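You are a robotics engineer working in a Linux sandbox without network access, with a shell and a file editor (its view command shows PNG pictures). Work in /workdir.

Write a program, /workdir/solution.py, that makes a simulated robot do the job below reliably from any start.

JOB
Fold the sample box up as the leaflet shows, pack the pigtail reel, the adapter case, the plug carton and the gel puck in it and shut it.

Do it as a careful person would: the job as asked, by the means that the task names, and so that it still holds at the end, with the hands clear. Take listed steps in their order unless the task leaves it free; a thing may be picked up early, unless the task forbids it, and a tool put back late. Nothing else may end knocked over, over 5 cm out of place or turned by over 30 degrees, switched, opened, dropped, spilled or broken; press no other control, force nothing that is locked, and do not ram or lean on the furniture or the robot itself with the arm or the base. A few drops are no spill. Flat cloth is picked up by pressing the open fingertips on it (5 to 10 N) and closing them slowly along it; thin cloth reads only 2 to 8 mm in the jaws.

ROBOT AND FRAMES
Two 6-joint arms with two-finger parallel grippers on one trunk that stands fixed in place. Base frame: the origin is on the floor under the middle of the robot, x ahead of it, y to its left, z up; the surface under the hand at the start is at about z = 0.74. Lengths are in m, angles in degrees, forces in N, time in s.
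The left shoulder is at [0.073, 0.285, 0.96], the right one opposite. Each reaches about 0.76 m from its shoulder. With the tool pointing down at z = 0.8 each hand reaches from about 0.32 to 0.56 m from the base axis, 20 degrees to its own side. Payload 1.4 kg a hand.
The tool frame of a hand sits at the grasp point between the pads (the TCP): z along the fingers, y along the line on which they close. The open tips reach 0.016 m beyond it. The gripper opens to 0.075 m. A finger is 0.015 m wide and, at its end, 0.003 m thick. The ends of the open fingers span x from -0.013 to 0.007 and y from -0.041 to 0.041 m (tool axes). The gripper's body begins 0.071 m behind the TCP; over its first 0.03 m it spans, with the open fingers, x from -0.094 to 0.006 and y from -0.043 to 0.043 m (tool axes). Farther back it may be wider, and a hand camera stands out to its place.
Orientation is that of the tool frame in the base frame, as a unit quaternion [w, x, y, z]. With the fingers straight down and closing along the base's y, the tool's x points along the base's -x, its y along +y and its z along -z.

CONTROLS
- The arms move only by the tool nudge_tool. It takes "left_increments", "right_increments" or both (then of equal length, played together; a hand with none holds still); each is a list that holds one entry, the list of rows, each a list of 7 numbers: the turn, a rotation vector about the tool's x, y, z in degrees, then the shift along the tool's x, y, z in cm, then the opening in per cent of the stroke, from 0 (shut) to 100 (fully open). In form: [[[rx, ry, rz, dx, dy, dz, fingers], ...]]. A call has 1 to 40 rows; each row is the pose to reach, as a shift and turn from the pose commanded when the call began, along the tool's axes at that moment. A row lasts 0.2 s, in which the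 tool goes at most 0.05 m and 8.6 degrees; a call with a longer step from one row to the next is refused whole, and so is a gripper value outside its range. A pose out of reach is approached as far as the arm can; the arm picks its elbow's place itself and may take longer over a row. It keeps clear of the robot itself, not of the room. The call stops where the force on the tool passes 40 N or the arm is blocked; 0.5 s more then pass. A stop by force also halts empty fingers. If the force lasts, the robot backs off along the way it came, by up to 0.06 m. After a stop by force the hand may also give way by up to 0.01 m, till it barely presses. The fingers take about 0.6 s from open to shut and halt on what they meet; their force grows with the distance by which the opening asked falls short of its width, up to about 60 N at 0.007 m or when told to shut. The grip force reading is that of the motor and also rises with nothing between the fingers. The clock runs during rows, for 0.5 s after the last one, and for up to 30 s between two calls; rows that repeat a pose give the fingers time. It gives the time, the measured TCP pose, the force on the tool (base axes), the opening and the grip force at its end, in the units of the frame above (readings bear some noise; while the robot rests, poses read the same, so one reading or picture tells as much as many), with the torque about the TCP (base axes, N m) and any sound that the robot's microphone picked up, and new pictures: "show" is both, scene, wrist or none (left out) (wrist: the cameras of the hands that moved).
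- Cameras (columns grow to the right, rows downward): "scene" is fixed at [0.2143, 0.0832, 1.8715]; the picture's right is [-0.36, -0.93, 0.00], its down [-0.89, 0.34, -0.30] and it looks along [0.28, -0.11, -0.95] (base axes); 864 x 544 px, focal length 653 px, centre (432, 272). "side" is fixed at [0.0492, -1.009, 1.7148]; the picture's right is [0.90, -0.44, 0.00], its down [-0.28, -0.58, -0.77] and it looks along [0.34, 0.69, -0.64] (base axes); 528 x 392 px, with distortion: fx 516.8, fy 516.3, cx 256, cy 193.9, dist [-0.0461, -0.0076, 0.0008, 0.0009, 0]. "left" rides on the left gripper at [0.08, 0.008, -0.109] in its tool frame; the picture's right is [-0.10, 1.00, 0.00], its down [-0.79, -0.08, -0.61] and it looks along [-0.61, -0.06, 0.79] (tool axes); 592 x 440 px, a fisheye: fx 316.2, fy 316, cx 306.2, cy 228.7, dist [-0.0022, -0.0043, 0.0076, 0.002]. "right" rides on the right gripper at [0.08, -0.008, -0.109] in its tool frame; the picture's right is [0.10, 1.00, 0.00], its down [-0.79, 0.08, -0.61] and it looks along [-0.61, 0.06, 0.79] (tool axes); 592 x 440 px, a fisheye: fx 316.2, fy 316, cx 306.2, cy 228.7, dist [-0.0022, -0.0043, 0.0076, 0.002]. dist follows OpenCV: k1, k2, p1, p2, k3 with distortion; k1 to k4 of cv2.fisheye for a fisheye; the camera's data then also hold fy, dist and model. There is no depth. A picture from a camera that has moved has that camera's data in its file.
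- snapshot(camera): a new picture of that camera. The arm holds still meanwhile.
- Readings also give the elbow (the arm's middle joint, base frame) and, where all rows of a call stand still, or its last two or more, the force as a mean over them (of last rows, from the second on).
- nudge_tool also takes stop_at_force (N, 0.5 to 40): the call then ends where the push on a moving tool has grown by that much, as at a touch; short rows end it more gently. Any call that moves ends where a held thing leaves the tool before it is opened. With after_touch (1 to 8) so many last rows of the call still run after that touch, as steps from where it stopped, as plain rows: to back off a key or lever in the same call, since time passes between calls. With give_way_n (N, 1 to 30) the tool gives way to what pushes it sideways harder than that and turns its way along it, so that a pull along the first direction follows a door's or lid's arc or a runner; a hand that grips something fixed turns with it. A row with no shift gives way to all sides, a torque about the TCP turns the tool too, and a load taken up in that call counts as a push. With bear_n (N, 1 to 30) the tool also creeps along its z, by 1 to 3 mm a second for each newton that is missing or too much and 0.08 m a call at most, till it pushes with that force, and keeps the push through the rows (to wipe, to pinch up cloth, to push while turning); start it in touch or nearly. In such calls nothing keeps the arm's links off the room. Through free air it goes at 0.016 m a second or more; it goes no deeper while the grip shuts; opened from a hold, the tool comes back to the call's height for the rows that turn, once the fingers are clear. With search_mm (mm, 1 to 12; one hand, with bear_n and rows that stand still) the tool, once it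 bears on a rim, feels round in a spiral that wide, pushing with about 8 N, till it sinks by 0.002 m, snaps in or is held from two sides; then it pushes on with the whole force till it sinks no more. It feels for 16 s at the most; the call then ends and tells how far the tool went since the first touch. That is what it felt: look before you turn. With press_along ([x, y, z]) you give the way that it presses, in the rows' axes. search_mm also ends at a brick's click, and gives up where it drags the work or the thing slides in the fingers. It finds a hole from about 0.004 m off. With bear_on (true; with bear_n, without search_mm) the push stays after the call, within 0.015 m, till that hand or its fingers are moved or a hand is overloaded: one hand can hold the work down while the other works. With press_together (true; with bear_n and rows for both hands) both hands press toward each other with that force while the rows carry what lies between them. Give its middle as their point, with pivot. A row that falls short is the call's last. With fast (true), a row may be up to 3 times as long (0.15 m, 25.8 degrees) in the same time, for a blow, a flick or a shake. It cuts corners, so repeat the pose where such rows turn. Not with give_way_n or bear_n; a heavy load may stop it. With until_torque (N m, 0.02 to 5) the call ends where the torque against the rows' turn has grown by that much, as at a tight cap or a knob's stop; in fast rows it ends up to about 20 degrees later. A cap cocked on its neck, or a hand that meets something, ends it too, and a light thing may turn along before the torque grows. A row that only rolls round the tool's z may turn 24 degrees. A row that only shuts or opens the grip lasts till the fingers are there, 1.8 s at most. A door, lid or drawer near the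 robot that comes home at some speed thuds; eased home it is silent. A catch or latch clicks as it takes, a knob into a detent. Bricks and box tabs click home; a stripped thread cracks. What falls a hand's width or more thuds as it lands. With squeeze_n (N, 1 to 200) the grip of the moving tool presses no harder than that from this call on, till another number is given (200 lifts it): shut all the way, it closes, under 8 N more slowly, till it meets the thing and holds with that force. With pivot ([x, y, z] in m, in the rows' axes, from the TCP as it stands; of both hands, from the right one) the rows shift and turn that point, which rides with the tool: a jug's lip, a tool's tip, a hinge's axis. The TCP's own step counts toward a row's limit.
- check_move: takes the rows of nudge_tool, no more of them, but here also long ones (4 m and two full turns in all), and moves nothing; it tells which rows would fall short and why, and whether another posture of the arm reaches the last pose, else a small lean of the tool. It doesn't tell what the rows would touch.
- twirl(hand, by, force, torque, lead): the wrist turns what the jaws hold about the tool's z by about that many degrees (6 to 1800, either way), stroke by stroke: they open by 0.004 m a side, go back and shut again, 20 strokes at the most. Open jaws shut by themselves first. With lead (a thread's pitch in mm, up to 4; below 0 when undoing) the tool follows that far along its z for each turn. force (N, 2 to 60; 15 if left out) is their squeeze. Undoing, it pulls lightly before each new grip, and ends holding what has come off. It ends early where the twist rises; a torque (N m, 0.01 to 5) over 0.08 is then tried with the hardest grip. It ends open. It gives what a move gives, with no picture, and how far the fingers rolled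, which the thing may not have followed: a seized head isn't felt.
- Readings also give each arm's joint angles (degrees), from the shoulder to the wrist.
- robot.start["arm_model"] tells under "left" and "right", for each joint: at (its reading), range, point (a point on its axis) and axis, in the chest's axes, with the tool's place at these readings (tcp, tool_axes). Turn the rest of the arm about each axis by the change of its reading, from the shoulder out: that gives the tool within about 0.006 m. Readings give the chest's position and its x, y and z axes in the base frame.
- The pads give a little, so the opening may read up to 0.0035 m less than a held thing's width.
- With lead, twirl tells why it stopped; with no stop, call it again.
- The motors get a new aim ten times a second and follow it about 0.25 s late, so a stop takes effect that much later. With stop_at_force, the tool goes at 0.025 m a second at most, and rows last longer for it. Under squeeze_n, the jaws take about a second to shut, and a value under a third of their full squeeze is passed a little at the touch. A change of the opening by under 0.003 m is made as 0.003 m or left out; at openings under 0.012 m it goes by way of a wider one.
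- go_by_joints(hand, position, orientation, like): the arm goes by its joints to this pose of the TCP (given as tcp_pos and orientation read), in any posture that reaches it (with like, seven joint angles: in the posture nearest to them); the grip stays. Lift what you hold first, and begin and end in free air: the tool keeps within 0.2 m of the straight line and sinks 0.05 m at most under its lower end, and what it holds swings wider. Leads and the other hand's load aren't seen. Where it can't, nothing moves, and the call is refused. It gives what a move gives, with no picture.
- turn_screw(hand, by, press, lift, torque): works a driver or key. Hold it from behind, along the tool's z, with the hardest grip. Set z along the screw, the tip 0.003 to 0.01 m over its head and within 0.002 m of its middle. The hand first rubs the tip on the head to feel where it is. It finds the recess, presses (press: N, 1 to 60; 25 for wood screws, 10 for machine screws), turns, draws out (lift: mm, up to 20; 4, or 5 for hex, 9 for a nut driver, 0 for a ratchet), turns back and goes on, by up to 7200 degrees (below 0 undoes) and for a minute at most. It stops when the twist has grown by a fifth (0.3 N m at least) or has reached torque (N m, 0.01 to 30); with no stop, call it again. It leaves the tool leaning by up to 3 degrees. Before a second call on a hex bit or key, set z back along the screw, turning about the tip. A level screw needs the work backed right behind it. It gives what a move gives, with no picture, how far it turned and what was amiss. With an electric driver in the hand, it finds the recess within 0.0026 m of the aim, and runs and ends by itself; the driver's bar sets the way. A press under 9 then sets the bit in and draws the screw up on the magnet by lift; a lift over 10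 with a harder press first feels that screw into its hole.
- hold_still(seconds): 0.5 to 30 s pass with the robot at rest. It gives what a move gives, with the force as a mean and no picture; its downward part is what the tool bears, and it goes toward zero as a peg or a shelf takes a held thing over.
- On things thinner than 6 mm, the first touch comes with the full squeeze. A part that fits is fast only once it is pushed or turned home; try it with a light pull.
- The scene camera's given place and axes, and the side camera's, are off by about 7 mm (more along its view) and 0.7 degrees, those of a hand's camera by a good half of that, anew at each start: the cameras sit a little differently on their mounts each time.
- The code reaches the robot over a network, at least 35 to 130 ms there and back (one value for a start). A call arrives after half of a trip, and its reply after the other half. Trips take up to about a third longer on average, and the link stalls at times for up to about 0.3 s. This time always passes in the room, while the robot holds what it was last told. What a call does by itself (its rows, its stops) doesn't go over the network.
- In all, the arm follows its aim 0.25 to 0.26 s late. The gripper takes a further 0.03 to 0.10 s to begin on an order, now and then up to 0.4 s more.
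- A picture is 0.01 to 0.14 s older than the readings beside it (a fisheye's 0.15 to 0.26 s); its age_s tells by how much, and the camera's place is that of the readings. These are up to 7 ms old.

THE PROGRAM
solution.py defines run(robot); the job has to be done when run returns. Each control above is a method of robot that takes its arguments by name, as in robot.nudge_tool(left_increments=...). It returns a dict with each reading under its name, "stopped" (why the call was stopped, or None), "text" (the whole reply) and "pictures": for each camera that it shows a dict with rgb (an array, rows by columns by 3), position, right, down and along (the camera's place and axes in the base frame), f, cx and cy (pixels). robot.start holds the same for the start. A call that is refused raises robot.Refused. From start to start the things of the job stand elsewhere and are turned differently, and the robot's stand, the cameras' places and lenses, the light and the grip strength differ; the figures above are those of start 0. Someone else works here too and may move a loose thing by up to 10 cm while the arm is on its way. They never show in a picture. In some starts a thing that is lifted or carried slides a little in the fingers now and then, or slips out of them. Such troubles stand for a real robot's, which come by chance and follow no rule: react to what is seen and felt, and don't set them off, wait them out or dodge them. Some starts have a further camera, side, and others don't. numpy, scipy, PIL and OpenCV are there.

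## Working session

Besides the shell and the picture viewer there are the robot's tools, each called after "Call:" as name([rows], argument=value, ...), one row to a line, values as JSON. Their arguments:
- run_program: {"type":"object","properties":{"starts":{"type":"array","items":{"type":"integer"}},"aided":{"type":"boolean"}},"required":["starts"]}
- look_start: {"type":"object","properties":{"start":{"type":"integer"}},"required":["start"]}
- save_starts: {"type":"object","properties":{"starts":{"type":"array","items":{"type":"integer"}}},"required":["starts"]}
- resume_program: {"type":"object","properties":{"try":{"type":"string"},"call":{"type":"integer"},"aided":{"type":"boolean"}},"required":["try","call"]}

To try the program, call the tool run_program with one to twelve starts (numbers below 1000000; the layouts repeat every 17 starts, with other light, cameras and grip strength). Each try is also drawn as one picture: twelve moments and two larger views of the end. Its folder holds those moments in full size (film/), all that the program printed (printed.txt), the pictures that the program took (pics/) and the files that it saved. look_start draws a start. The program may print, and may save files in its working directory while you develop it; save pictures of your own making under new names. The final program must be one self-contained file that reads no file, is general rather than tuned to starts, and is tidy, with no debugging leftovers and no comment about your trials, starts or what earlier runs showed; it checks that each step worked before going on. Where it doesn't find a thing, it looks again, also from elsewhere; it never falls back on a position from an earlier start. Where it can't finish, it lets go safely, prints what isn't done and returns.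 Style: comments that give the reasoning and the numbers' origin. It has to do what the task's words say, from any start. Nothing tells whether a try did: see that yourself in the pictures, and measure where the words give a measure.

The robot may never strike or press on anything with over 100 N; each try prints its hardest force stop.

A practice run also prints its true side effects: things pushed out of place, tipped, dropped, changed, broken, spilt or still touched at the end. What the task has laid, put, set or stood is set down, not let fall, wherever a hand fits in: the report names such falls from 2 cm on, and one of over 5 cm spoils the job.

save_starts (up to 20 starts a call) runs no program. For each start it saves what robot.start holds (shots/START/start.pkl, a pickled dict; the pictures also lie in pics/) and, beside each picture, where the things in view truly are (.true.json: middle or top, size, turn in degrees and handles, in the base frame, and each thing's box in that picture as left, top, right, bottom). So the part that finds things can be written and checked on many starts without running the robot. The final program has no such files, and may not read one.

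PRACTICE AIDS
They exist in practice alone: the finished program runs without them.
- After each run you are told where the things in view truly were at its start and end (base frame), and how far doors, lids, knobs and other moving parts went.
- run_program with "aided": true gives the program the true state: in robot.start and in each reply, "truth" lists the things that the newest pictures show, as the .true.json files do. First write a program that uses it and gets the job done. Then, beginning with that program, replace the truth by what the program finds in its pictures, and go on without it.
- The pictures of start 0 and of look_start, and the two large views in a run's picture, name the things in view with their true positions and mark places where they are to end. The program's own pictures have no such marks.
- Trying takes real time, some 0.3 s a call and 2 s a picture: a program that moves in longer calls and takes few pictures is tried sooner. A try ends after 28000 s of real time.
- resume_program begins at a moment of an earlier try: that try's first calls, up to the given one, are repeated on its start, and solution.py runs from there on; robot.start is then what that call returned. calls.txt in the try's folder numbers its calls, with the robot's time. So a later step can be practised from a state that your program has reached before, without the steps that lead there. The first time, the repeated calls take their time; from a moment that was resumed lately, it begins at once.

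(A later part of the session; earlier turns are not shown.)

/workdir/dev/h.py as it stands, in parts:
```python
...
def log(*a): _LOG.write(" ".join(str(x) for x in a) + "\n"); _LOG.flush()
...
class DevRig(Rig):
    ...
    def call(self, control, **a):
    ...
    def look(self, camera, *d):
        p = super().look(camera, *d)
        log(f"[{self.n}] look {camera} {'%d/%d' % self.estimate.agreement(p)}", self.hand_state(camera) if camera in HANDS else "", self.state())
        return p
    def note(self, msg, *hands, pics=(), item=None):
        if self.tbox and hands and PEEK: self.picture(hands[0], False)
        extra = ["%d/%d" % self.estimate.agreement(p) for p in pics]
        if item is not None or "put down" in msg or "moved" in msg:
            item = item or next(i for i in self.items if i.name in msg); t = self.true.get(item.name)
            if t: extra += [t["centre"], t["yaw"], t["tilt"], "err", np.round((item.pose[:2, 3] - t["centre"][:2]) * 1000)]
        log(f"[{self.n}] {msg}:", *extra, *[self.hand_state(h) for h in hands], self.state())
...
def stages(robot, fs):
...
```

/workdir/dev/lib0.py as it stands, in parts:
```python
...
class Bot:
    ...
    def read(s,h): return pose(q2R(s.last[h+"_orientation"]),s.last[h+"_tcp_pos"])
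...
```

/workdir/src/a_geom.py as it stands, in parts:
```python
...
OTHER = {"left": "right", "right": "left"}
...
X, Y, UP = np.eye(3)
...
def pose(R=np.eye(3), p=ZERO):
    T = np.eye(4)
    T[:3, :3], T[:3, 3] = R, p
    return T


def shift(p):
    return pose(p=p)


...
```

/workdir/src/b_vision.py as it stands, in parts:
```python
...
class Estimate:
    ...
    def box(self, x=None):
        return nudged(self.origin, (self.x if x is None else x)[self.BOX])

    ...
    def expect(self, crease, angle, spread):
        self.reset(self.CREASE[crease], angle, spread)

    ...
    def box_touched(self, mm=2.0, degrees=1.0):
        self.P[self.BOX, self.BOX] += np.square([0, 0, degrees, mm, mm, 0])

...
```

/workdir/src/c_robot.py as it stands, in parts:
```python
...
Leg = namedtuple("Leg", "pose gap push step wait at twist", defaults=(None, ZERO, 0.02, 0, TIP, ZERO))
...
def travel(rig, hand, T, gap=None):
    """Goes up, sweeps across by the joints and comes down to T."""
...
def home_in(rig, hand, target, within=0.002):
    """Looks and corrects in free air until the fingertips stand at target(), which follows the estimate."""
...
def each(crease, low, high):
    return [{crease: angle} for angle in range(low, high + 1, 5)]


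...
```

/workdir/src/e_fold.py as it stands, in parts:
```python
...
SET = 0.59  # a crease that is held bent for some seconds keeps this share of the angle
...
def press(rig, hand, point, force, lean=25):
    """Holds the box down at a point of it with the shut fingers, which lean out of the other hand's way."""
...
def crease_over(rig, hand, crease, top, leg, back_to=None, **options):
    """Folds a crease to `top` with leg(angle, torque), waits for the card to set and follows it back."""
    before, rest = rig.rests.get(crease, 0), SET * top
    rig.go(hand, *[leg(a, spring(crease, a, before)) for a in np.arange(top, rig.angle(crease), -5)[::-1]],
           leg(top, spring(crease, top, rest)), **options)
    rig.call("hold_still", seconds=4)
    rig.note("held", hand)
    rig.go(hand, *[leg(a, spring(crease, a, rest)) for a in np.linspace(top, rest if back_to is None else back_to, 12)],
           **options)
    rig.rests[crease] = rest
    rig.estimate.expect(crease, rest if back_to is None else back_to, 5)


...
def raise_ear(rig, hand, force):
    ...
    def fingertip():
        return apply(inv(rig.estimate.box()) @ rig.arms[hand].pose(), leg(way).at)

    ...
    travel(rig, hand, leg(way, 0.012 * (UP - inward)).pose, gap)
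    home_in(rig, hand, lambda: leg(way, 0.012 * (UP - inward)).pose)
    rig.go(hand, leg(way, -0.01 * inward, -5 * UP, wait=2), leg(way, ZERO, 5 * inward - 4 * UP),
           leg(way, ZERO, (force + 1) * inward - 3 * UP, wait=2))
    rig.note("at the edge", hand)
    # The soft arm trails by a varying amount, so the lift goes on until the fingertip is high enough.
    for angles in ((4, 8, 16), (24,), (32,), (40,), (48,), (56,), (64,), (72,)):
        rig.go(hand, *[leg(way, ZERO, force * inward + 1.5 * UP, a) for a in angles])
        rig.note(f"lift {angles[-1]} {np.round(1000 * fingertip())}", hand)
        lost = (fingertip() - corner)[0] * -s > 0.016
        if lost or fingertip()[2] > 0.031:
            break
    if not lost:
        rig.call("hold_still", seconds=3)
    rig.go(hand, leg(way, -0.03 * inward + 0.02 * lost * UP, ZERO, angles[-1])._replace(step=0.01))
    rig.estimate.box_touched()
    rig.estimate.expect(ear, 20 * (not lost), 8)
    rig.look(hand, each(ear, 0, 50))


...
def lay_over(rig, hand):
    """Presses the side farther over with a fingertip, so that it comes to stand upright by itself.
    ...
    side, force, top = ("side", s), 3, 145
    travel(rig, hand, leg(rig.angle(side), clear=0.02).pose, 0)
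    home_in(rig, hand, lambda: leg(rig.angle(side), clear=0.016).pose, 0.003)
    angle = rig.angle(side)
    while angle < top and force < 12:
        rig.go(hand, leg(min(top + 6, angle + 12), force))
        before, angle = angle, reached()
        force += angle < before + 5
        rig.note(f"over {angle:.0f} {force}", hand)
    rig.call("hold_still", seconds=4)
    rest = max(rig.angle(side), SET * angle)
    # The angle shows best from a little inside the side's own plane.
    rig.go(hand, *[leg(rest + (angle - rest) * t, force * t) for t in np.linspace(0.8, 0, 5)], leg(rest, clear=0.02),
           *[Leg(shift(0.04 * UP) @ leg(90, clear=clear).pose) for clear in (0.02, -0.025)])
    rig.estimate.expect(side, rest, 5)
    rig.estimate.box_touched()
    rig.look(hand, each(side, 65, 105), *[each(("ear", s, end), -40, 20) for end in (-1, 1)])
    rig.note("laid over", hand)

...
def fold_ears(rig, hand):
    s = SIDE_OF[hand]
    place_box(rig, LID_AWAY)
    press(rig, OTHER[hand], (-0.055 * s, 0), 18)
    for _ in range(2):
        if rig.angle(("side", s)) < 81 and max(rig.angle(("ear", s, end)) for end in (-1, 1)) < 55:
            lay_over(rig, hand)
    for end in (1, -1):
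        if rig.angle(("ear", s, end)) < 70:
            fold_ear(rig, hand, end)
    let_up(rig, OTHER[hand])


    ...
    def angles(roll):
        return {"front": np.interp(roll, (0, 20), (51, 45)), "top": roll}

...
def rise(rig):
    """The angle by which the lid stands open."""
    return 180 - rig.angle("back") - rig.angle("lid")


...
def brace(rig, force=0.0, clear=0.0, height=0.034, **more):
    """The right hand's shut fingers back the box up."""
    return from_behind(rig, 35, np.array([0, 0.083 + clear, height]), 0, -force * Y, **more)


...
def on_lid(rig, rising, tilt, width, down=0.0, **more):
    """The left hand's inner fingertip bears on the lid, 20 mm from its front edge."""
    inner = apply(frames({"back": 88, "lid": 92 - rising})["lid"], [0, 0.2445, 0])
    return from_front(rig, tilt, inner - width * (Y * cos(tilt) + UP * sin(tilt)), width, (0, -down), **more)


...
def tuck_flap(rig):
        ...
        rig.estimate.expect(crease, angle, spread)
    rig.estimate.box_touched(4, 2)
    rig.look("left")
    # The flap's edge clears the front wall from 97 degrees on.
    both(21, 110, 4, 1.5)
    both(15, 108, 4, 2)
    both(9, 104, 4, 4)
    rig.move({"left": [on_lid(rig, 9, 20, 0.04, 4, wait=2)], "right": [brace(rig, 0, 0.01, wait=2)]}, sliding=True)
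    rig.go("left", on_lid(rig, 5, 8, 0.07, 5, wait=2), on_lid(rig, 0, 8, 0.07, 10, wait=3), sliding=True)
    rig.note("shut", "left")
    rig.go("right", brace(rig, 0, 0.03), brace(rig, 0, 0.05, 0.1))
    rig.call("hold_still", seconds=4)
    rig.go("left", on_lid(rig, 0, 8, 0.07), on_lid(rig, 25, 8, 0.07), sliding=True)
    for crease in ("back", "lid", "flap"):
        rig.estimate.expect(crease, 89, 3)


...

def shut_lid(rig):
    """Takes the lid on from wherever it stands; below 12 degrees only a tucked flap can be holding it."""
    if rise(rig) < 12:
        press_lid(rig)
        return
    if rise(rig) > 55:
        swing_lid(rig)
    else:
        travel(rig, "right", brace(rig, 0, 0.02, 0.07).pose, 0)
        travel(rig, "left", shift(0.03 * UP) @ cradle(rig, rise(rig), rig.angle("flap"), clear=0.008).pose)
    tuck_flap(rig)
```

```bash
cd /workdir && ./lgf 199 226 1 150 | cut -d' ' -f1-4,5-30 | sed -E 's/miss\[[^]]*\]\[[^]]*\] g[0-9./]+ //'; ./lgf 280 335 1 150 | sed -E 's/miss\[[^]]*\]\[[^]]*\] g[0-9./]+ //'; ./lgf 619 643 1 150;./lgf 719 735
```

```text
[199] look left 115/2 l tip[-122   -1   29] F[ 0  0 -1] e[-4 -4  0]-1 
[201] over 95 3: l tip[-90   5  38] F[-2  0  0] e[-4 -4  0]-1 S-=96/76
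[203] over 100 4: l tip[-87   5  38] F[-4 -2  1] e[-4 -4 -1]-1 S-=99/76
[205] over 102 5: l tip[-86   5  39] F[-6 -1  2] e[-4 -4 -1]-1 
[207] over 104 6: l tip[-84   4  39] F[-6 -1  3] e[-4 -4 -1]-1 S-=102/76
[209] over 108 7: l tip[-82   4  38] F[-7 -2  4] e[-4 -4 -1]-1 back=-2/0 S-=106/76
[211] over 113 7: l tip[-78   4  38] F[-8  0  5] box 0.369 -0.034 1 y-91 t1 e[-4 -4
[213] over 118 8: l tip[-75   4  37] F[-7 -2  6] box 0.369 -0.034 2 y-91 t1 e[-4 -4 -2]-1
[215] over 135 8: l tip[-65   4  31] F[-4 -1  1] e[-4 -3  0]-1 back=0/0 S-=135/76 E-+=-1/14
[217] over 141 8: l tip[-62   4  28] F[-6 -2  8] e[-4 -3  0]-1 S-=138/76 E--=-6/0 E-+=-6/14
[219] over 144 9: l tip[-61   4  26] F[-4 -2  8] e[-4 -3  0]-1 S-=142/76 E--=-14/0 E-+=-16/14
[221] over 145 10: l tip[-60   4  25] F[-5 -1  8] e[-4 -3  0]-1 S-=143/76 E--=-18/0 E-+=-20/14
[225] look left 111/0 l tip[-74   0  76] F[-1 -1  0] e[-4 -4  0]-1 S-=85/85 E--=-10/-0 E-+=-5/14
[226] laid over: l tip[-74   0  76] F[-1 -1  0] e[-4 -4  0]-1 
[282] look right 100/1 r tip[121  -2  29] F[0 0 0] e[-5 -4  0]-1 
[284] over 96 3: r tip[90  2 37] F[ 2 -1 -1] e[-5 -4  0]-1 S+=96/75
[286] over 108 3: r tip[82  2 37] F[ 4 -1  1] e[-5 -4  0]-1 S+=104/75
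[288] over 109 4: r tip[82  1 35] F[ 5 -1  2] e[-5 -4 -1]-1 
[290] over 110 5: r tip[82  2 35] F[5 0 2] e[-5 -4 -1]-1 
[292] over 111 6: r tip[81  2 35] F[5 0 3] e[-5 -4 -1]-1 S+=107/75
[294] over 116 7: r tip[78  2 34] F[ 5 -1  3] e[-5 -4 -1]-1 S+=111/75
[296] over 126 7: r tip[72  2 32] F[ 5 -1  2] e[-5 -5  0]-1 S+=125/75 E++=1/8 S-=79/84
[298] over 140 7: r tip[65  1 27] F[ 5 -2  5] e[-5 -5  0]-1 S+=135/75
[300] over 143 8: r tip[63  1 25] F[ 5 -1  8] e[-5 -5  0]-1 S+=138/75 E+-=-6/-0 E++=-6/8
[302] over 145 9: r tip[63  1 24] F[ 5 -1  8] e[-5 -5  0]-1 S+=140/75 E+-=-10/-0 E++=-11/8
[304] over 147 10: r tip[62  1 23] F[ 4 -2  8] e[-5 -5  0]-1 E+-=-15/-0 E++=-16/8
[308] look right 119/0 r tip[72 -1 76] F[ 1 -1 -1] e[-4 -4  0]-1 S+=73/73 E+-=-7/-0 E++=-2/8
[309] laid over: r tip[72 -1 76] F[ 1 -1 -1] e[-4 -4  0]-1 
[312] look right 88/1 r tip[123   0  28] F[0 0 1] e[-4 -4  0]-1 
[314] over 91 3: r tip[93  5 37] F[ 2 -2  0] e[-4 -4  0]-1 S+=92/73
[316] over 109 3: r tip[81  5 36] F[ 4 -2  0] e[-4 -4  0]-1 S+=107/73
[318] over 124 3: r tip[73  4 33] F[ 3 -1  1] e[-4 -4  0]-1 S+=121/73
[320] over 137 3: r tip[66  4 28] F[3 0 2] e[-4 -4  0]-1 S+=134/73
[322] over 141 4: r tip[64  4 26] F[ 3 -2  6] e[-4 -4  0]-1 S+=137/73 E++=-5/8
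[324] over 143 5: r tip[64  4 25] F[ 3 -2  7] e[-4 -4  0]-1 E+-=-10/-1 E++=-9/8
[326] over 143 6: r tip[63  4 25] F[ 4 -1  6] e[-4 -4  0]-1 E+-=-12/-1 E++=-11/8
[328] over 144 7: r tip[63  4 25] F[ 4 -1  5] e[-4 -4  0]-1 S+=140/73
[330] over 145 8: r tip[62  4 24] F[4 0 6] e[-4 -4  0]-1 E+-=-14/-1 E++=-14/8
[334] look right 120/1 r tip[72  1 77] F[1 0 0] e[-4 -3  0]-1 S+=69/69 E+-=-7/0 E++=-2/8
[335] laid over: r tip[72  1 77] F[1 0 0] e[-4 -3  0]-1 
[634] look left 112/1 l tip[31 32 70] miss[ 1 -1  6][1 0 0] g35.1/12 F[-1 -3 -2] e[-4 -5  0]-2 E++=81/83
[637] look left 110/0 l tip[31 31 66] miss[-2 -3  0][0 0 0] g35.1/12 F[ 0 -4 -1] e[-4 -5  0]-2 
[640] look left 110/0 l tip[32 31 66] miss[-1 -3  0][0 0 0] g35.1/12 F[ 0 -3 -1] e[-4 -5  0]-2 
[643] plug carton put down: [0.419, -0.012, 0.752] -127.0 0 err [ -3. -11.] l tip[34 34 75] miss[2 0 7][1 0 0] g46.0/0 F[ 0  1 -2] e[-4 -5  0]-2 
[722] look left 122/0 l tip[   4 -112  112] miss[0 1 1][0 0 0] g30.0/0 F[ 0 -1 -1] e[-5 -9  0]-1 back=90/89 lid=53/54
[725] look left 234/1 l tip[  1 -49 135] miss[ 1  1 -1][0 0 0] g30.0/0 F[ 0 -1  1] e[-4 -8  0]-1 
[728] look left 236/2 l tip[  3 -50 134] miss[ 2 -2 -2][0 0 0] g30.0/0 F[ 2 -1  0] e[-4 -7  0]-1 E++=90/82
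[731] look left 237/2 l tip[  2 -52 137] miss[ 2 -1  0][ 0 -1  0] g30.0/0 F[ 3 -2 -1] e[-4 -7  0]-1 
```

View /workdir/runs/059_start8/film.png

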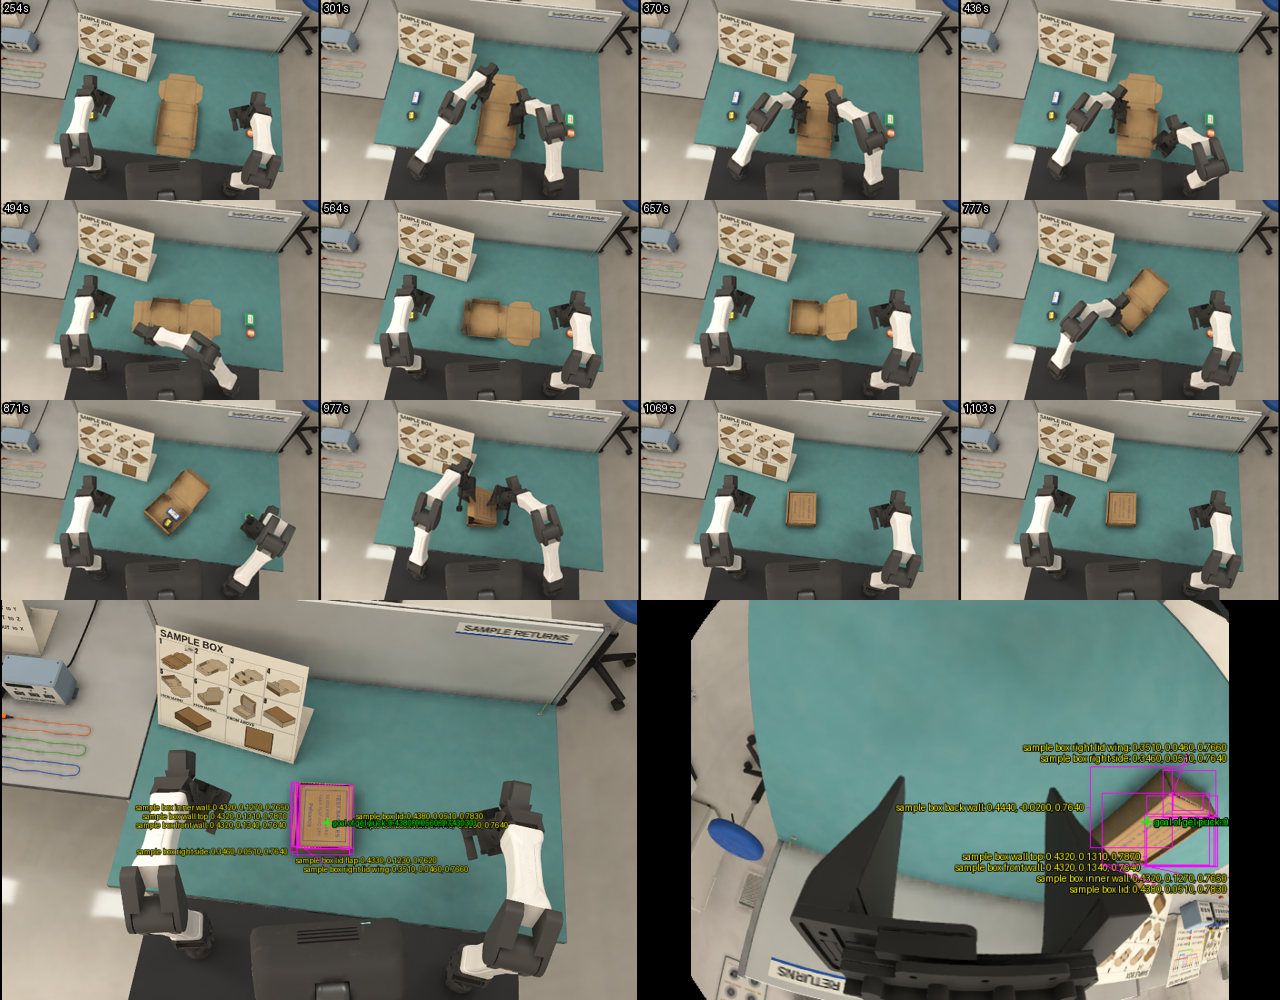

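```bash
cd /workdir && cat > dev/g1.py <<'EOF'
def test(rig):
    go = rig.go
    def go2(hand, *legs, **o):
        if len(legs) >= 7 and hand == "right":
            rig.note("hold end", hand)
            for k, l in enumerate(legs): go(hand, l, **o); rig.note(f"back {k}", hand)
        else: go(hand, *legs, **o)
    press(rig, "left", (-0.055, 0), 18); rig.note("pressed", "left")
    rig.go = go2
    lay_over(rig, "right")
def run(robot): stages(robot, [("sides_up", None), ("t", test)])
EOF
./mk g1
```

```text
(no output)
```

Call:
resume_program(try="056_start8", call=186, aided=true)

```text
start 8: the program ran to its end; ended at 294 s after 57 calls; force stops 0; side effects: wb box is still touched; picture: runs/060_start8/film.png
truly, at the start (base frame, m): sample box middle [0.405, -0.031, 0.741], turned -89.0 degrees; pigtail reel middle [0.48, 0.312, 0.75], turned 4.0 degrees; sample box inside top [0.406, -0.031, 0.743], turned -89.0 degrees; adapter case middle [0.579, -0.227, 0.75], turned -121.0 degrees; plug carton middle [0.269, 0.209, 0.749], turned -17.0 degrees; gel puck middle [0.45, -0.275, 0.749], turned 174.0 degrees; sample box left front ear middle [0.302, 0.082, 0.741], turned to -0.0 degrees (shut 90.0, open 0.0); sample box left side middle [0.403, 0.083, 0.741], turned to 0.0 degrees (shut 90.0, open 0.0); sample box front wall middle [0.305, -0.032, 0.741], turned to -0.0 degrees (shut 90.0, open 0.0); sample box wall top middle [0.279, -0.032, 0.741], turned to -0.0 degrees (shut 90.0, open 0.0); sample box inner wall middle [0.254, -0.032, 0.741], turned to 0.0 degrees (shut 90.0, open 0.0); sample box left back ear middle [0.502, 0.084, 0.741], turned to 0.0 degrees (shut 90.0, open 0.0); sample box back wall middle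 [0.504, -0.03, 0.741], turned to -0.0 degrees (shut 90.0, open 0.0); sample box right front ear middle [0.304, -0.146, 0.741], turned to -0.0 degrees (shut 90.0, open 0.0); sample box left lid wing middle [0.6, 0.076, 0.741], turned to 0.0 degrees (shut 90.0, open 0.0); sample box right side middle [0.406, -0.145, 0.741], turned to 0.0 degrees (shut 90.0, open 0.0)
truly, at the end (base frame, m): sample box middle [0.369, -0.034, 0.741], turned -91.0 degrees; pigtail reel middle [0.357, 0.427, 0.75], turned 10.0 degrees; sample box inside top [0.371, -0.034, 0.743], turned -91.0 degrees; adapter case middle [0.442, -0.424, 0.75], turned -180.0 degrees; plug carton middle [0.464, 0.425, 0.749], turned 0.0 degrees; gel puck middle [0.365, -0.428, 0.749], turned 83.0 degrees; sample box left side middle [0.371, 0.063, 0.763], turned to 75.3 degrees (shut 90.0, open 0.0); sample box right side middle [0.368, -0.134, 0.762], turned to 67.5 degrees (shut 90.0, open 0.0); sample box left back ear middle [0.469, 0.056, 0.765], turned to 13.0 degrees (shut 90.0, open 0.0); sample box left front ear middle [0.269, 0.065, 0.763], turned to -0.0 degrees (shut 90.0, open 0.0); sample box back wall middle [0.469, -0.036, 0.741], turned to 0.0 degrees (shut 90.0, open 0.0); sample box front wall middle [0.27, -0.033, 0.742], turned to 0.3 degrees (shut 90.0, open 0.0); sample box right back ear middle [0.467, -0.137, 0.762], turned to -2.4 degrees (shut 90.0, open 0.0); sample box right front ear middle [0.266, -0.135, 0.761], turned to -4.9 degrees (shut 90.0, open 0.0); sample box wall top middle [0.244, -0.032, 0.742], turned to -0.0 degrees (shut 90.0, open 0.0); sample box inner wall middle [0.219, -0.032, 0.742], turned to -0.0 degrees (shut 90.0, open 0.0)
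truly, parts that move: sample box left front ear turns from 90 (shut) to 0 (open) degrees: -0 at the start, -0 to -0 on the way, -0 at the end; sample box left side turns from 90 (shut) to 0 (open) degrees: 0 at the start, 0 to 75.4 on the way, 75.3 at the end; sample box front wall turns from 90 (shut) to 0 (open) degrees: -0 at the start, -0 to 0.4 on the way, 0.3 at the end; sample box wall top turns from 90 (shut) to 0 (open) degrees: -0 at the start, -0 to -0 on the way, -0 at the end; sample box inner wall turns from 90 (shut) to 0 (open) degrees: 0 at the start, 0 to 0 on the way, -0 at the end; sample box left back ear turns from 90 (shut) to 0 (open) degrees: 0 at the start, 0 to 13 on the way, 13 at the end; sample box back wall turns from 90 (shut) to 0 (open) degrees: -0 at the start, -1.8 to -0 on the way, 0 at the end; sample box right front ear turns from 90 (shut) to 0 (open) degrees: -0 at the start, -17.4 to -0 on the way, -4.9 at the end
```

```bash
cd /workdir && ./lgf 0 999 1 200 | sed -E 's/miss\[[^]]*\]\[[^]]*\] g[0-9./]+ //' | cut -c1-120
```

```text
[189] look left 125/1 l tip[-53   2  30] F[0 0 1] e[-4 -4 -1]-1 S+=76/76 E++=7/9 S-=75/75 E-+=13/15
[191] pressed: l tip[-54   0   0] F[-2  0 22] e[-4 -4  0]-1 
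[194] look right 57/1 r tip[125   1  28] F[-1  0  1] e[-4 -4  0]-1 
[197] look right 112/0 r tip[122   1  29] F[ 1 -1  0] e[-4 -4  0]-1 
[199] over 94 3: r tip[91  4 36] F[ 2 -1 -1] e[-4 -4  0]-1 S+=95/76
[201] over 107 3: r tip[83  3 36] F[ 4 -1  0] e[-4 -4  0]-1 S+=104/76
[203] over 108 4: r tip[82  3 36] F[6 0 2] e[-4 -4 -1]-1 
[205] over 109 5: r tip[82  3 36] F[ 4 -1  2] e[-4 -4 -1]-1 
[207] over 110 6: r tip[81  3 36] F[4 0 1] e[-4 -4 -1]-1 
[209] over 114 7: r tip[79  3 35] F[ 5 -1  3] e[-4 -4 -1]-1 S+=110/76
[211] over 122 7: r tip[74  3 33] F[ 6 -2  5] e[-4 -4 -1]-1 back=-2/0 S+=118/76
[213] over 135 7: r tip[66  3 29] F[ 5 -1  1] e[-4 -4  0]-1 back=-0/0 S+=131/76 E++=0/9
[215] over 140 7: r tip[64  2 26] F[ 5 -1  7] e[-4 -4  0]-1 S+=136/76 E+-=-2/-0 E++=-2/9
[217] over 143 8: r tip[63  2 25] F[ 6 -2  8] e[-4 -4  0]-1 S+=138/76 E+-=-7/-0 E++=-7/9
[219] over 145 9: r tip[62  2 24] F[3 0 7] e[-4 -4  0]-1 S+=140/76 E+-=-12/-0 E++=-13/9
[221] over 146 10: r tip[62  2 24] F[ 5 -1  8] e[-4 -4  0]-1 E+-=-14/-0 E++=-15/9
[223] hold end: r tip[61  2 23] F[ 4 -2  7] e[-4 -4  0]-1 E+-=-17/-0 E++=-18/9
[225] back 0: r tip[63  3 28] F[2 2 1] e[-4 -4  0]-1 S+=139/76 E+-=-12/-0 E++=-13/9
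[227] back 1: r tip[62  1 34] F[1 1 1] e[-4 -4  0]-1 S+=134/76 E+-=-5/-0 E++=-2/9
[229] back 2: r tip[64  5 41] F[-3  1  1] e[-4 -4  0]-1 S+=109/76
[231] back 3: r tip[72  6 42] F[-2  2 -1] e[-4 -4  0]-1 S+=84/76
[233] back 4: r tip[91  4 40] F[-1  1  0] e[-4 -4  0]-1 
[235] back 5: r tip[111   2  38] F[-2  1 -1] e[-4 -4  0]-1 S+=57/76
[237] back 6: r tip[110   2  78] F[1 0 0] e[-4 -4  0]-1 S+=68/76
[239] back 7: r tip[70  2 79] F[ 0 -1  0] e[-4 -4  0]-1 
[241] look right 107/0 r tip[73  1 79] F[ 2 -1 -1] e[-4 -3  0]-1 S+=68/68 E++=-2/3
[242] laid over: r tip[73  1 79] F[ 2 -1 -1] e[-4 -3  0]-1 
Traceback (most recent call last):
  File "solution.py", line 2119, in stages
    for n, f in fs: f(rig); rig.mark(n)
                            ~~~~~~~~^^^
  File "solution.py", line 2106, in mark
    pickle.dump((st, self.estimate.__dict__, {h: {k: v for k, v in a.__dict__.items() if k != "estimate"} for h, a in se
    ~~~~~~~~~~~^^^^^^^^^^^^^^^^^^^^^^^^^^^^^^^^^^^^^^^^^^^^^^^^^^^^^^^^^^^^^^^^^^^^^^^^^^^^^^^^^^^^^^^^^^^^^^^^^^^^^^^^^
AttributeError: Can't get local object 'test.<locals>.go2'
```

```bash
cd /workdir && python3 - <<'EOF'
p='src/e_fold.py'; s=open(p).read()
a=s.index("    rest = max(rig.angle(side), SET * angle)"); b=s.index("    rig.estimate.box_touched()\n    rig.look(hand, each(side, 65")
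s=s[:a]+'''    # Straight up, since the edge slips past a finger that follows it back, which then drags the side outward.
    rig.go(hand, leg(angle), Leg(shift(0.055 * UP) @ leg(angle).pose, step=0.008))
    rig.estimate.expect(side, max(rig.angle(side), SET * angle), 5)
'''+s[b:]
s=s.replace('        rig.note(f"over {angle:.0f} {force}", hand)\n','')
s=s.replace('    rig.call("hold_still", seconds=4)\n    # Straight','    rig.call("hold_still", seconds=4)\n    rig.note(f"over {angle:.0f} {force}", hand)\n    # Straight')
s=s.replace("press(rig, OTHER[hand], (-0.055 * s, 0), 18)","press(rig, OTHER[hand], (-0.045 * s, 0), 18)")
a=s.index('    rig.go("left", on_lid(rig, 5, 8, 0.07, 5, wait=2)'); b=s.index("def shut_lid")
s=s[:a]+'''    rig.go("left", on_lid(rig, 5, 8, 0.07, 5, wait=2), sliding=True)
    rig.go("right", brace(rig, 0, 0.03), brace(rig, 0, 0.05, 0.1))
    press_home(rig, 0.07)


def press_home(rig, width):
    """Presses harder and harder until the lid lies level; it would sink on into the box."""
    for down in (4, 6, 8, 11, 14, 18):
        leg = on_lid(rig, 0, 8, width, down, wait=3)
        rig.go("left", leg, sliding=True)
        if rig.arms["left"].pose()[2, 3] < leg.pose[2, 3] - 0.001:
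            break
    rig.call("hold_still", seconds=4)
    rig.note(f"shut {down}", "left")
    rig.go("left", on_lid(rig, 0, 8, width), on_lid(rig, 15, 8, width), sliding=True)
    for crease, angle in (("back", 88), ("lid", 92), ("flap", 88)):
        rig.estimate.expect(crease, angle, 2)
    rig.estimate.box_touched(4, 2)
    rig.look("left", each("lid", 72, 92))


def press_lid(rig):
    travel(rig, "left", on_lid(rig, rise(rig) + 10, 8, 0).pose, 0)
    home_in(rig, "left", lambda: on_lid(rig, rise(rig) + 10, 8, 0).pose, 0.004)
    rig.go("left", on_lid(rig, rise(rig), 8, 0, 2))
    press_home(rig, 0)


'''+s[b:]
s=s.replace('''        rig.note(f"lift {angles[-1]} {np.round(1000 * fingertip())}", hand)
''','')
s=s.replace('''    if not lost:
        rig.call("hold_still", seconds=3)
''','''    rig.note(f"lift {force} {angles[-1]} {np.round(1000 * fingertip())}", hand)
    if not lost:
        rig.call("hold_still", seconds=3)
''')
open(p,'w').write(s)
EOF
./mk
cat > summ <<'EOF'
#!/bin/bash
# summ N : troubles and last mark of the last N runs
for d in $(ls -d /workdir/runs/*|tail -$1); do echo "## $(basename $d) $(grep '=== mark' $d/log.txt | tail -1 | cut -c10-)"
awk '{ if (match($0,/^\[[0-9]+\]/)) n=substr($0,1,RLENGTH); if ($0 ~ /^>>>>>|Error|Trouble:|has moved/) print n, substr($0,1,150); else if ($0 ~ /!!/ && $0 !~ /held thing left|heard: click/) print substr($0,1,170) }' $d/log.txt | head -${2:-12}; done
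EOF
chmod +x summ
```

```text
(no output)
```

Call:
run_program(starts=[0,1,2,3], aided=true)

```text
start 0: the program ran to its end; ended at 286 s after 177 calls; force stops 0; side effects: none; picture: runs/061_start0/film.png
truly, at the start (base frame, m): sample box middle [0.453, -0.206, 0.741], turned 54.0 degrees; pigtail reel middle [0.546, 0.096, 0.75], turned 29.0 degrees; sample box inside top [0.451, -0.205, 0.743], turned 54.0 degrees; adapter case middle [0.531, -0.444, 0.75], turned -168.0 degrees; plug carton middle [0.378, 0.171, 0.749], turned 158.0 degrees; gel puck middle [0.674, -0.26, 0.749], turned -117.0 degrees; sample box lid flap middle [0.225, -0.039, 0.741], turned to 0.0 degrees (shut 90.0, open 0.0); sample box right lid wing middle [0.356, -0.006, 0.741], turned to 0.0 degrees (shut 90.0, open 0.0); sample box lid middle [0.297, -0.092, 0.741], turned to -0.0 degrees (shut 90.0, open 0.0); sample box left back ear middle [0.306, -0.239, 0.741], turned to 0.0 degrees (shut 90.0, open 0.0); sample box left side middle [0.385, -0.298, 0.741], turned to 0.0 degrees (shut 90.0, open 0.0); sample box left lid wing middle [0.233, -0.174, 0.741], turned to 0.0 degrees (shut 90.0, open 0.0); sample box back wall middle [0.373, -0.147, 0.741], turned to -0.0 degrees (shut 90.0, open 0.0); sample box right back ear middle [0.441, -0.056, 0.741], turned to 0.0 degrees (shut 90.0, open 0.0); sample box left front ear middle [0.467, -0.358, 0.741], turned to -0.0 degrees (shut 90.0, open 0.0); sample box front wall middle [0.533, -0.265, 0.741], turned to -0.0 degrees (shut 90.0, open 0.0)
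truly, at the end (base frame, m): sample box middle [0.4, -0.143, 0.742], turned -33.0 degrees; pigtail reel middle [0.452, 0.429, 0.75], turned 50.0 degrees; sample box inside top [0.401, -0.142, 0.743], turned -33.0 degrees; adapter case middle [0.354, -0.423, 0.75], turned -180.0 degrees; plug carton middle [0.352, 0.428, 0.749], turned -180.0 degrees; gel puck middle [0.456, -0.444, 0.749], turned -119.0 degrees; sample box inner wall middle [0.319, -0.27, 0.742], turned to -0.0 degrees (shut 90.0, open 0.0); sample box wall top middle [0.332, -0.249, 0.742], turned to -0.0 degrees (shut 90.0, open 0.0); sample box front wall middle [0.346, -0.227, 0.742], turned to 0.0 degrees (shut 90.0, open 0.0); sample box right front ear middle [0.441, -0.291, 0.742], turned to 0.0 degrees (shut 90.0, open 0.0); sample box left front ear middle [0.249, -0.167, 0.742], turned to 0.0 degrees (shut 90.0, open 0.0); sample box right side middle [0.496, -0.205, 0.742], turned to 0.1 degrees (shut 90.0, open 0.0); sample box left side middle [0.304, -0.082, 0.742], turned to 0.1 degrees (shut 90.0, open 0.0); sample box left lid wing middle [0.419, 0.078, 0.742], turned to 0.1 degrees (shut 90.0, open 0.0); sample box back wall middle [0.454, -0.06, 0.742], turned to -0.0 degrees (shut 90.0, open 0.0); sample box right back ear middle [0.549, -0.122, 0.742], turned to 0.1 degrees (shut 90.0, open 0.0)
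truly, parts that move: sample box lid flap turns from 90 (shut) to 0 (open) degrees: 0 at the start, 0 to 0 on the way, 0 at the end; sample box right lid wing turns from 90 (shut) to 0 (open) degrees: 0 at the start, 0 to 0.1 on the way, 0.1 at the end; sample box lid turns from 90 (shut) to 0 (open) degrees: -0 at the start, -0 to -0 on the way, 0 at the end; sample box left back ear turns from 90 (shut) to 0 (open) degrees: 0 at the start, 0 to 0 on the way, 0 at the end; sample box left side turns from 90 (shut) to 0 (open) degrees: 0 at the start, 0 to 0.1 on the way, 0.1 at the end; sample box left lid wing turns from 90 (shut) to 0 (open) degrees: 0 at the start, 0 to 0.1 on the way, 0.1 at the end; sample box back wall turns from 90 (shut) to 0 (open) degrees: -0 at the start, -0 to -0 on the way, -0 at the end; sample box right back ear turns from 90 (shut) to 0 (open) degrees: 0 at the start, 0 to 0.1 on the way, 0.1 at the end

start 1: the program ran to its end; ended at 280 s after 166 calls; force stops 0; side effects: none; picture: runs/061_start1/film.png
truly, at the start (base frame, m): sample box middle [0.436, -0.007, 0.741], turned -73.0 degrees; pigtail reel middle [0.51, 0.22, 0.75], turned 156.0 degrees; sample box inside top [0.438, -0.007, 0.743], turned -73.0 degrees; adapter case middle [0.564, -0.189, 0.75], turned -126.0 degrees; plug carton middle [0.364, 0.269, 0.749], turned -146.0 degrees; gel puck middle [0.501, -0.315, 0.749], turned -162.0 degrees; sample box left front ear middle [0.306, 0.073, 0.741], turned to -0.0 degrees (shut 90.0, open 0.0); sample box left side middle [0.404, 0.102, 0.741], turned to 0.0 degrees (shut 90.0, open 0.0); sample box front wall middle [0.341, -0.036, 0.741], turned to -0.0 degrees (shut 90.0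, open 0.0); sample box wall top middle [0.317, -0.043, 0.741], turned to -0.0 degrees (shut 90.0, open 0.0); sample box inner wall middle [0.292, -0.051, 0.741], turned to 0.0 degrees (shut 90.0, open 0.0); sample box left back ear middle [0.498, 0.13, 0.741], turned to 0.0 degrees (shut 90.0, open 0.0); sample box back wall middle [0.531, 0.021, 0.741], turned to -0.0 degrees (shut 90.0, open 0.0); sample box right front ear middle [0.372, -0.146, 0.741], turned to -0.0 degrees (shut 90.0, open 0.0); sample box left lid wing middle [0.594, 0.149, 0.741], turned to 0.0 degrees (shut 90.0, open 0.0); sample box right side middle [0.469, -0.117, 0.741], turned to 0.0 degrees (shut 90.0, open 0.0)
truly, at the end (base frame, m): sample box middle [0.379, -0.035, 0.742], turned -84.0 degrees; pigtail reel middle [0.454, 0.434, 0.75], turned -149.0 degrees; sample box inside top [0.381, -0.035, 0.743], turned -84.0 degrees; adapter case middle [0.433, -0.423, 0.75], turned -179.0 degrees; plug carton middle [0.349, 0.43, 0.749], turned -180.0 degrees; gel puck middle [0.348, -0.423, 0.749], turned -173.0 degrees; sample box right front ear middle [0.289, -0.158, 0.742], turned to 0.0 degrees (shut 90.0, open 0.0); sample box right side middle [0.391, -0.148, 0.742], turned to 0.0 degrees (shut 90.0, open 0.0); sample box right back ear middle [0.489, -0.138, 0.742], turned to 0.1 degrees (shut 90.0, open 0.0); sample box left side middle [0.368, 0.079, 0.742], turned to 0.0 degrees (shut 90.0, open 0.0); sample box left front ear middle [0.267, 0.068, 0.742], turned to 0.0 degrees (shut 90.0, open 0.0); sample box left back ear middle [0.466, 0.088, 0.742], turned to 0.1 degrees (shut 90.0, open 0.0); sample box front wall middle [0.281, -0.045, 0.742], turned to 0.0 degrees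 (shut 90.0, open 0.0); sample box wall top middle [0.255, -0.047, 0.742], turned to -0.0 degrees (shut 90.0, open 0.0); sample box inner wall middle [0.229, -0.05, 0.742], turned to -0.0 degrees (shut 90.0, open 0.0); sample box right lid wing middle [0.585, -0.119, 0.742], turned to 0.0 degrees (shut 90.0, open 0.0)
truly, parts that move: sample box left front ear turns from 90 (shut) to 0 (open) degrees: -0 at the start, -0 to -0 on the way, 0 at the end; sample box left side turns from 90 (shut) to 0 (open) degrees: 0 at the start, 0 to 0 on the way, 0 at the end; sample box front wall turns from 90 (shut) to 0 (open) degrees: -0 at the start, -0 to -0 on the way, 0 at the end; sample box wall top turns from 90 (shut) to 0 (open) degrees: -0 at the start, -0 to -0 on the way, -0 at the end; sample box inner wall turns from 90 (shut) to 0 (open) degrees: 0 at the start, 0 to 0 on the way, -0 at the end; sample box left back ear turns from 90 (shut) to 0 (open) degrees: 0 at the start, 0 to 0.1 on the way, 0.1 at the end; sample box back wall turns from 90 (shut) to 0 (open) degrees: -0 at the start, -0 to -0 on the way, 0 at the end; sample box right front ear turns from 90 (shut) to 0 (open) degrees: -0 at the start, -0 to -0 on the way, 0 at the end

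start 2: the program ran to its end; ended at 478 s after 368 calls; force stops 0; side effects: none; picture: runs/061_start2/film.png
truly, at the start (base frame, m): sample box middle [0.425, -0.085, 0.741], turned -99.0 degrees; pigtail reel middle [0.402, 0.245, 0.75], turned -93.0 degrees; sample box inside top [0.427, -0.086, 0.743], turned -99.0 degrees; adapter case middle [0.569, -0.292, 0.75], turned 21.0 degrees; plug carton middle [0.317, 0.146, 0.749], turned -150.0 degrees; gel puck middle [0.415, -0.313, 0.749], turned 147.0 degrees; sample box left front ear middle [0.344, 0.044, 0.741], turned to -0.0 degrees (shut 90.0, open 0.0); sample box inner wall middle [0.277, -0.061, 0.741], turned to 0.0 degrees (shut 90.0, open 0.0); sample box wall top middle [0.302, -0.065, 0.741], turned to -0.0 degrees (shut 90.0, open 0.0); sample box front wall middle [0.327, -0.069, 0.741], turned to -0.0 degrees (shut 90.0, open 0.0); sample box left side middle [0.444, 0.027, 0.741], turned to 0.0 degrees (shut 90.0, open 0.0); sample box right front ear middle [0.306, -0.181, 0.741], turned to -0.0 degrees (shut 90.0, open 0.0); sample box left back ear middle [0.541, 0.011, 0.741], turned to 0.0 degrees (shut 90.0, open 0.0); sample box right side middle [0.407, -0.198, 0.741], turned to 0.0 degrees (shut 90.0, open 0.0); sample box back wall middle [0.523, -0.102, 0.741], turned to -0.0 degrees (shut 90.0, open 0.0); sample box right back ear middle [0.504, -0.214, 0.741], turned to 0.0 degrees (shut 90.0, open 0.0)
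truly, at the end (base frame, m): sample box middle [0.361, -0.056, 0.742], turned -94.0 degrees; pigtail reel middle [0.363, 0.431, 0.75], turned 9.0 degrees; sample box inside top [0.362, -0.056, 0.743], turned -94.0 degrees; adapter case middle [0.437, -0.422, 0.75], turned 1.0 degrees; plug carton middle [0.463, 0.433, 0.749], turned 180.0 degrees; gel puck middle [0.358, -0.431, 0.749], turned 63.0 degrees; sample box right side middle [0.354, -0.153, 0.763], turned to 75.7 degrees (shut 90.0, open 0.0); sample box right front ear middle [0.252, -0.146, 0.763], turned to -0.3 degrees (shut 90.0, open 0.0); sample box right back ear middle [0.452, -0.156, 0.764], turned to 8.9 degrees (shut 90.0, open 0.0); sample box left front ear middle [0.267, 0.049, 0.763], turned to -9.4 degrees (shut 90.0, open 0.0); sample box left side middle [0.367, 0.037, 0.764], turned to 84.4 degrees (shut 90.0, open 0.0); sample box right lid wing middle [0.549, -0.174, 0.742], turned to 0.0 degrees (shut 90.0, open 0.0); sample box front wall middle [0.262, -0.049, 0.742], turned to 0.1 degrees (shut 90.0, open 0.0); sample box wall top middle [0.236, -0.047, 0.742], turned to -0.0 degrees (shut 90.0, open 0.0); sample box inner wall middle [0.21, -0.046, 0.742], turned to 0.0 degrees (shut 90.0, open 0.0); sample box back wall middle [0.46, -0.063, 0.742], turned to -0.0 degrees (shut 90.0, open 0.0)
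truly, parts that move: sample box left front ear turns from 90 (shut) to 0 (open) degrees: -0 at the start, -25 to 0.3 on the way, -9.4 at the end; sample box inner wall turns from 90 (shut) to 0 (open) degrees: 0 at the start, 0 to 0 on the way, 0 at the end; sample box wall top turns from 90 (shut) to 0 (open) degrees: -0 at the start, -0 to -0 on the way, -0 at the end; sample box front wall turns from 90 (shut) to 0 (open) degrees: -0 at the start, -0 to 1 on the way, 0.1 at the end; sample box left side turns from 90 (shut) to 0 (open) degrees: 0 at the start, 0 to 145.1 on the way, 84.4 at the end; sample box right front ear turns from 90 (shut) to 0 (open) degrees: -0 at the start, -0.3 to -0 on the way, -0.3 at the end; sample box left back ear turns from 90 (shut) to 0 (open) degrees: 0 at the start, -27 to 139.9 on the way, 80.8 at the end; sample box right side turns from 90 (shut) to 0 (open) degrees: 0 at the start, 0 to 131.3 on the way, 75.7 at the end
While clearing the table: stopped in row 10 (left hand): the held thing left the tool; the commanded pose is now the measured one.
While folding the ears in: an arm fell short of its pose.
While folding the ears in: the right hand hasn't got the card.
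While folding the ears in: the right hand hasn't got the card.
While folding the ears in: the right hand hasn't got the card.

start 3: the program ran to its end; ended at 263 s after 157 calls; force stops 0; side effects: none; picture: runs/061_start3/film.png
truly, at the start (base frame, m): sample box middle [0.437, -0.002, 0.741], turned -111.0 degrees; pigtail reel middle [0.441, 0.243, 0.75], turned 174.0 degrees; sample box inside top [0.439, -0.002, 0.743], turned -111.0 degrees; adapter case middle [0.431, -0.383, 0.75], turned -8.0 degrees; plug carton middle [0.508, 0.404, 0.749], turned -147.0 degrees; gel puck middle [0.651, -0.26, 0.749], turned 160.0 degrees; sample box right front ear middle [0.301, -0.071, 0.741], turned to -0.0 degrees (shut 90.0, open 0.0); sample box right side middle [0.396, -0.108, 0.741], turned to 0.0 degrees (shut 90.0, open 0.0); sample box front wall middle [0.344, 0.034, 0.741], turned to -0.0 degrees (shut 90.0, open 0.0); sample box wall top middle [0.32, 0.043, 0.741], turned to -0.0 degrees (shut 90.0, open 0.0); sample box right back ear middle [0.488, -0.143, 0.741], turned to 0.0 degrees (shut 90.0, open 0.0); sample box inner wall middle [0.297, 0.052, 0.741], turned to 0.0 degrees (shut 90.0, open 0.0); sample box back wall middle [0.53, -0.037, 0.741], turned to -0.0 degrees (shut 90.0, open 0.0); sample box right lid wing middle [0.583, -0.169, 0.741], turned to 0.0 degrees (shut 90.0, open 0.0); sample box left front ear middle [0.383, 0.141, 0.741], turned to -0.0 degrees (shut 90.0, open 0.0); sample box left side middle [0.478, 0.105, 0.741], turned to 0.0 degrees (shut 90.0, open 0.0)
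truly, at the end (base frame, m): sample box middle [0.384, -0.032, 0.742], turned -100.0 degrees; pigtail reel middle [0.366, 0.423, 0.75], turned -151.0 degrees; sample box inside top [0.386, -0.032, 0.743], turned -100.0 degrees; adapter case middle [0.353, -0.431, 0.75], turned 0.0 degrees; plug carton middle [0.508, 0.404, 0.749], turned -147.0 degrees; gel puck middle [0.449, -0.43, 0.749], turned 148.0 degrees; sample box right side middle [0.364, -0.144, 0.742], turned to 0.0 degrees (shut 90.0, open 0.0); sample box right front ear middle [0.264, -0.126, 0.742], turned to 0.0 degrees (shut 90.0, open 0.0); sample box left front ear middle [0.304, 0.099, 0.742], turned to 0.0 degrees (shut 90.0, open 0.0); sample box right back ear middle [0.461, -0.161, 0.742], turned to 0.0 degrees (shut 90.0, open 0.0); sample box left side middle [0.404, 0.081, 0.742], turned to 0.0 degrees (shut 90.0, open 0.0); sample box right lid wing middle [0.559, -0.169, 0.742], turned to 0.0 degrees (shut 90.0, open 0.0); sample box left back ear middle [0.501, 0.063, 0.742], turned to 0.1 degrees (shut 90.0, open 0.0); sample box front wall middle [0.286, -0.014, 0.742], turned to 0.0 degrees (shut 90.0, open 0.0); sample box back wall middle [0.482, -0.049, 0.742], turned to 0.0 degrees (shut 90.0, open 0.0); sample box wall top middle [0.261, -0.009, 0.742], turned to -0.0 degrees (shut 90.0, open 0.0)
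truly, parts that move: sample box right front ear turns from 90 (shut) to 0 (open) degrees: -0 at the start, -0 to -0 on the way, 0 at the end; sample box right side turns from 90 (shut) to 0 (open) degrees: 0 at the start, 0 to 0 on the way, 0 at the end; sample box front wall turns from 90 (shut) to 0 (open) degrees: -0 at the start, -0 to -0 on the way, 0 at the end; sample box wall top turns from 90 (shut) to 0 (open) degrees: -0 at the start, -0 to -0 on the way, -0 at the end; sample box right back ear turns from 90 (shut) to 0 (open) degrees: 0 at the start, 0 to 0.1 on the way, 0 at the end; sample box inner wall turns from 90 (shut) to 0 (open) degrees: 0 at the start, 0 to 0 on the way, -0 at the end; sample box back wall turns from 90 (shut) to 0 (open) degrees: -0 at the start, -0 to -0 on the way, 0 at the end; sample box right lid wing turns from 90 (shut) to 0 (open) degrees: 0 at the start, 0 to 0 on the way, 0 at the end
```

```bash
cd /workdir; ./summ 4
```

```text
## 061_start0 clear_table call 73 t=109
[177] <run_path>.Trouble: laying the blank straight hasn't worked
## 061_start1 clear_table call 62 t=103
[166] <run_path>.Trouble: laying the blank straight hasn't worked
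## 061_start2 sides_up call 232 t=325
[60] >>>>> While clearing the table: stopped in row 10 (left hand): the held thing left the tool; the commanded pose is now the measured one.
[288] !! None ["left hand out of reach, approached as far as the arm can: row 1 (row 1: the arm would meet the robot's body; short by 0.004 m and 0.0 degrees)"]
[288] >>>>> While folding the ears in: an arm fell short of its pose.
[315] >>>>> While folding the ears in: the right hand hasn't got the card.
[337] >>>>> While folding the ears in: the right hand hasn't got the card.
[359] >>>>> While folding the ears in: the right hand hasn't got the card.
[368] <run_path>.Trouble: folding the ears in hasn't worked
## 061_start3 clear_table call 50 t=80
[157] <run_path>.Trouble: laying the blank straight hasn't worked
```

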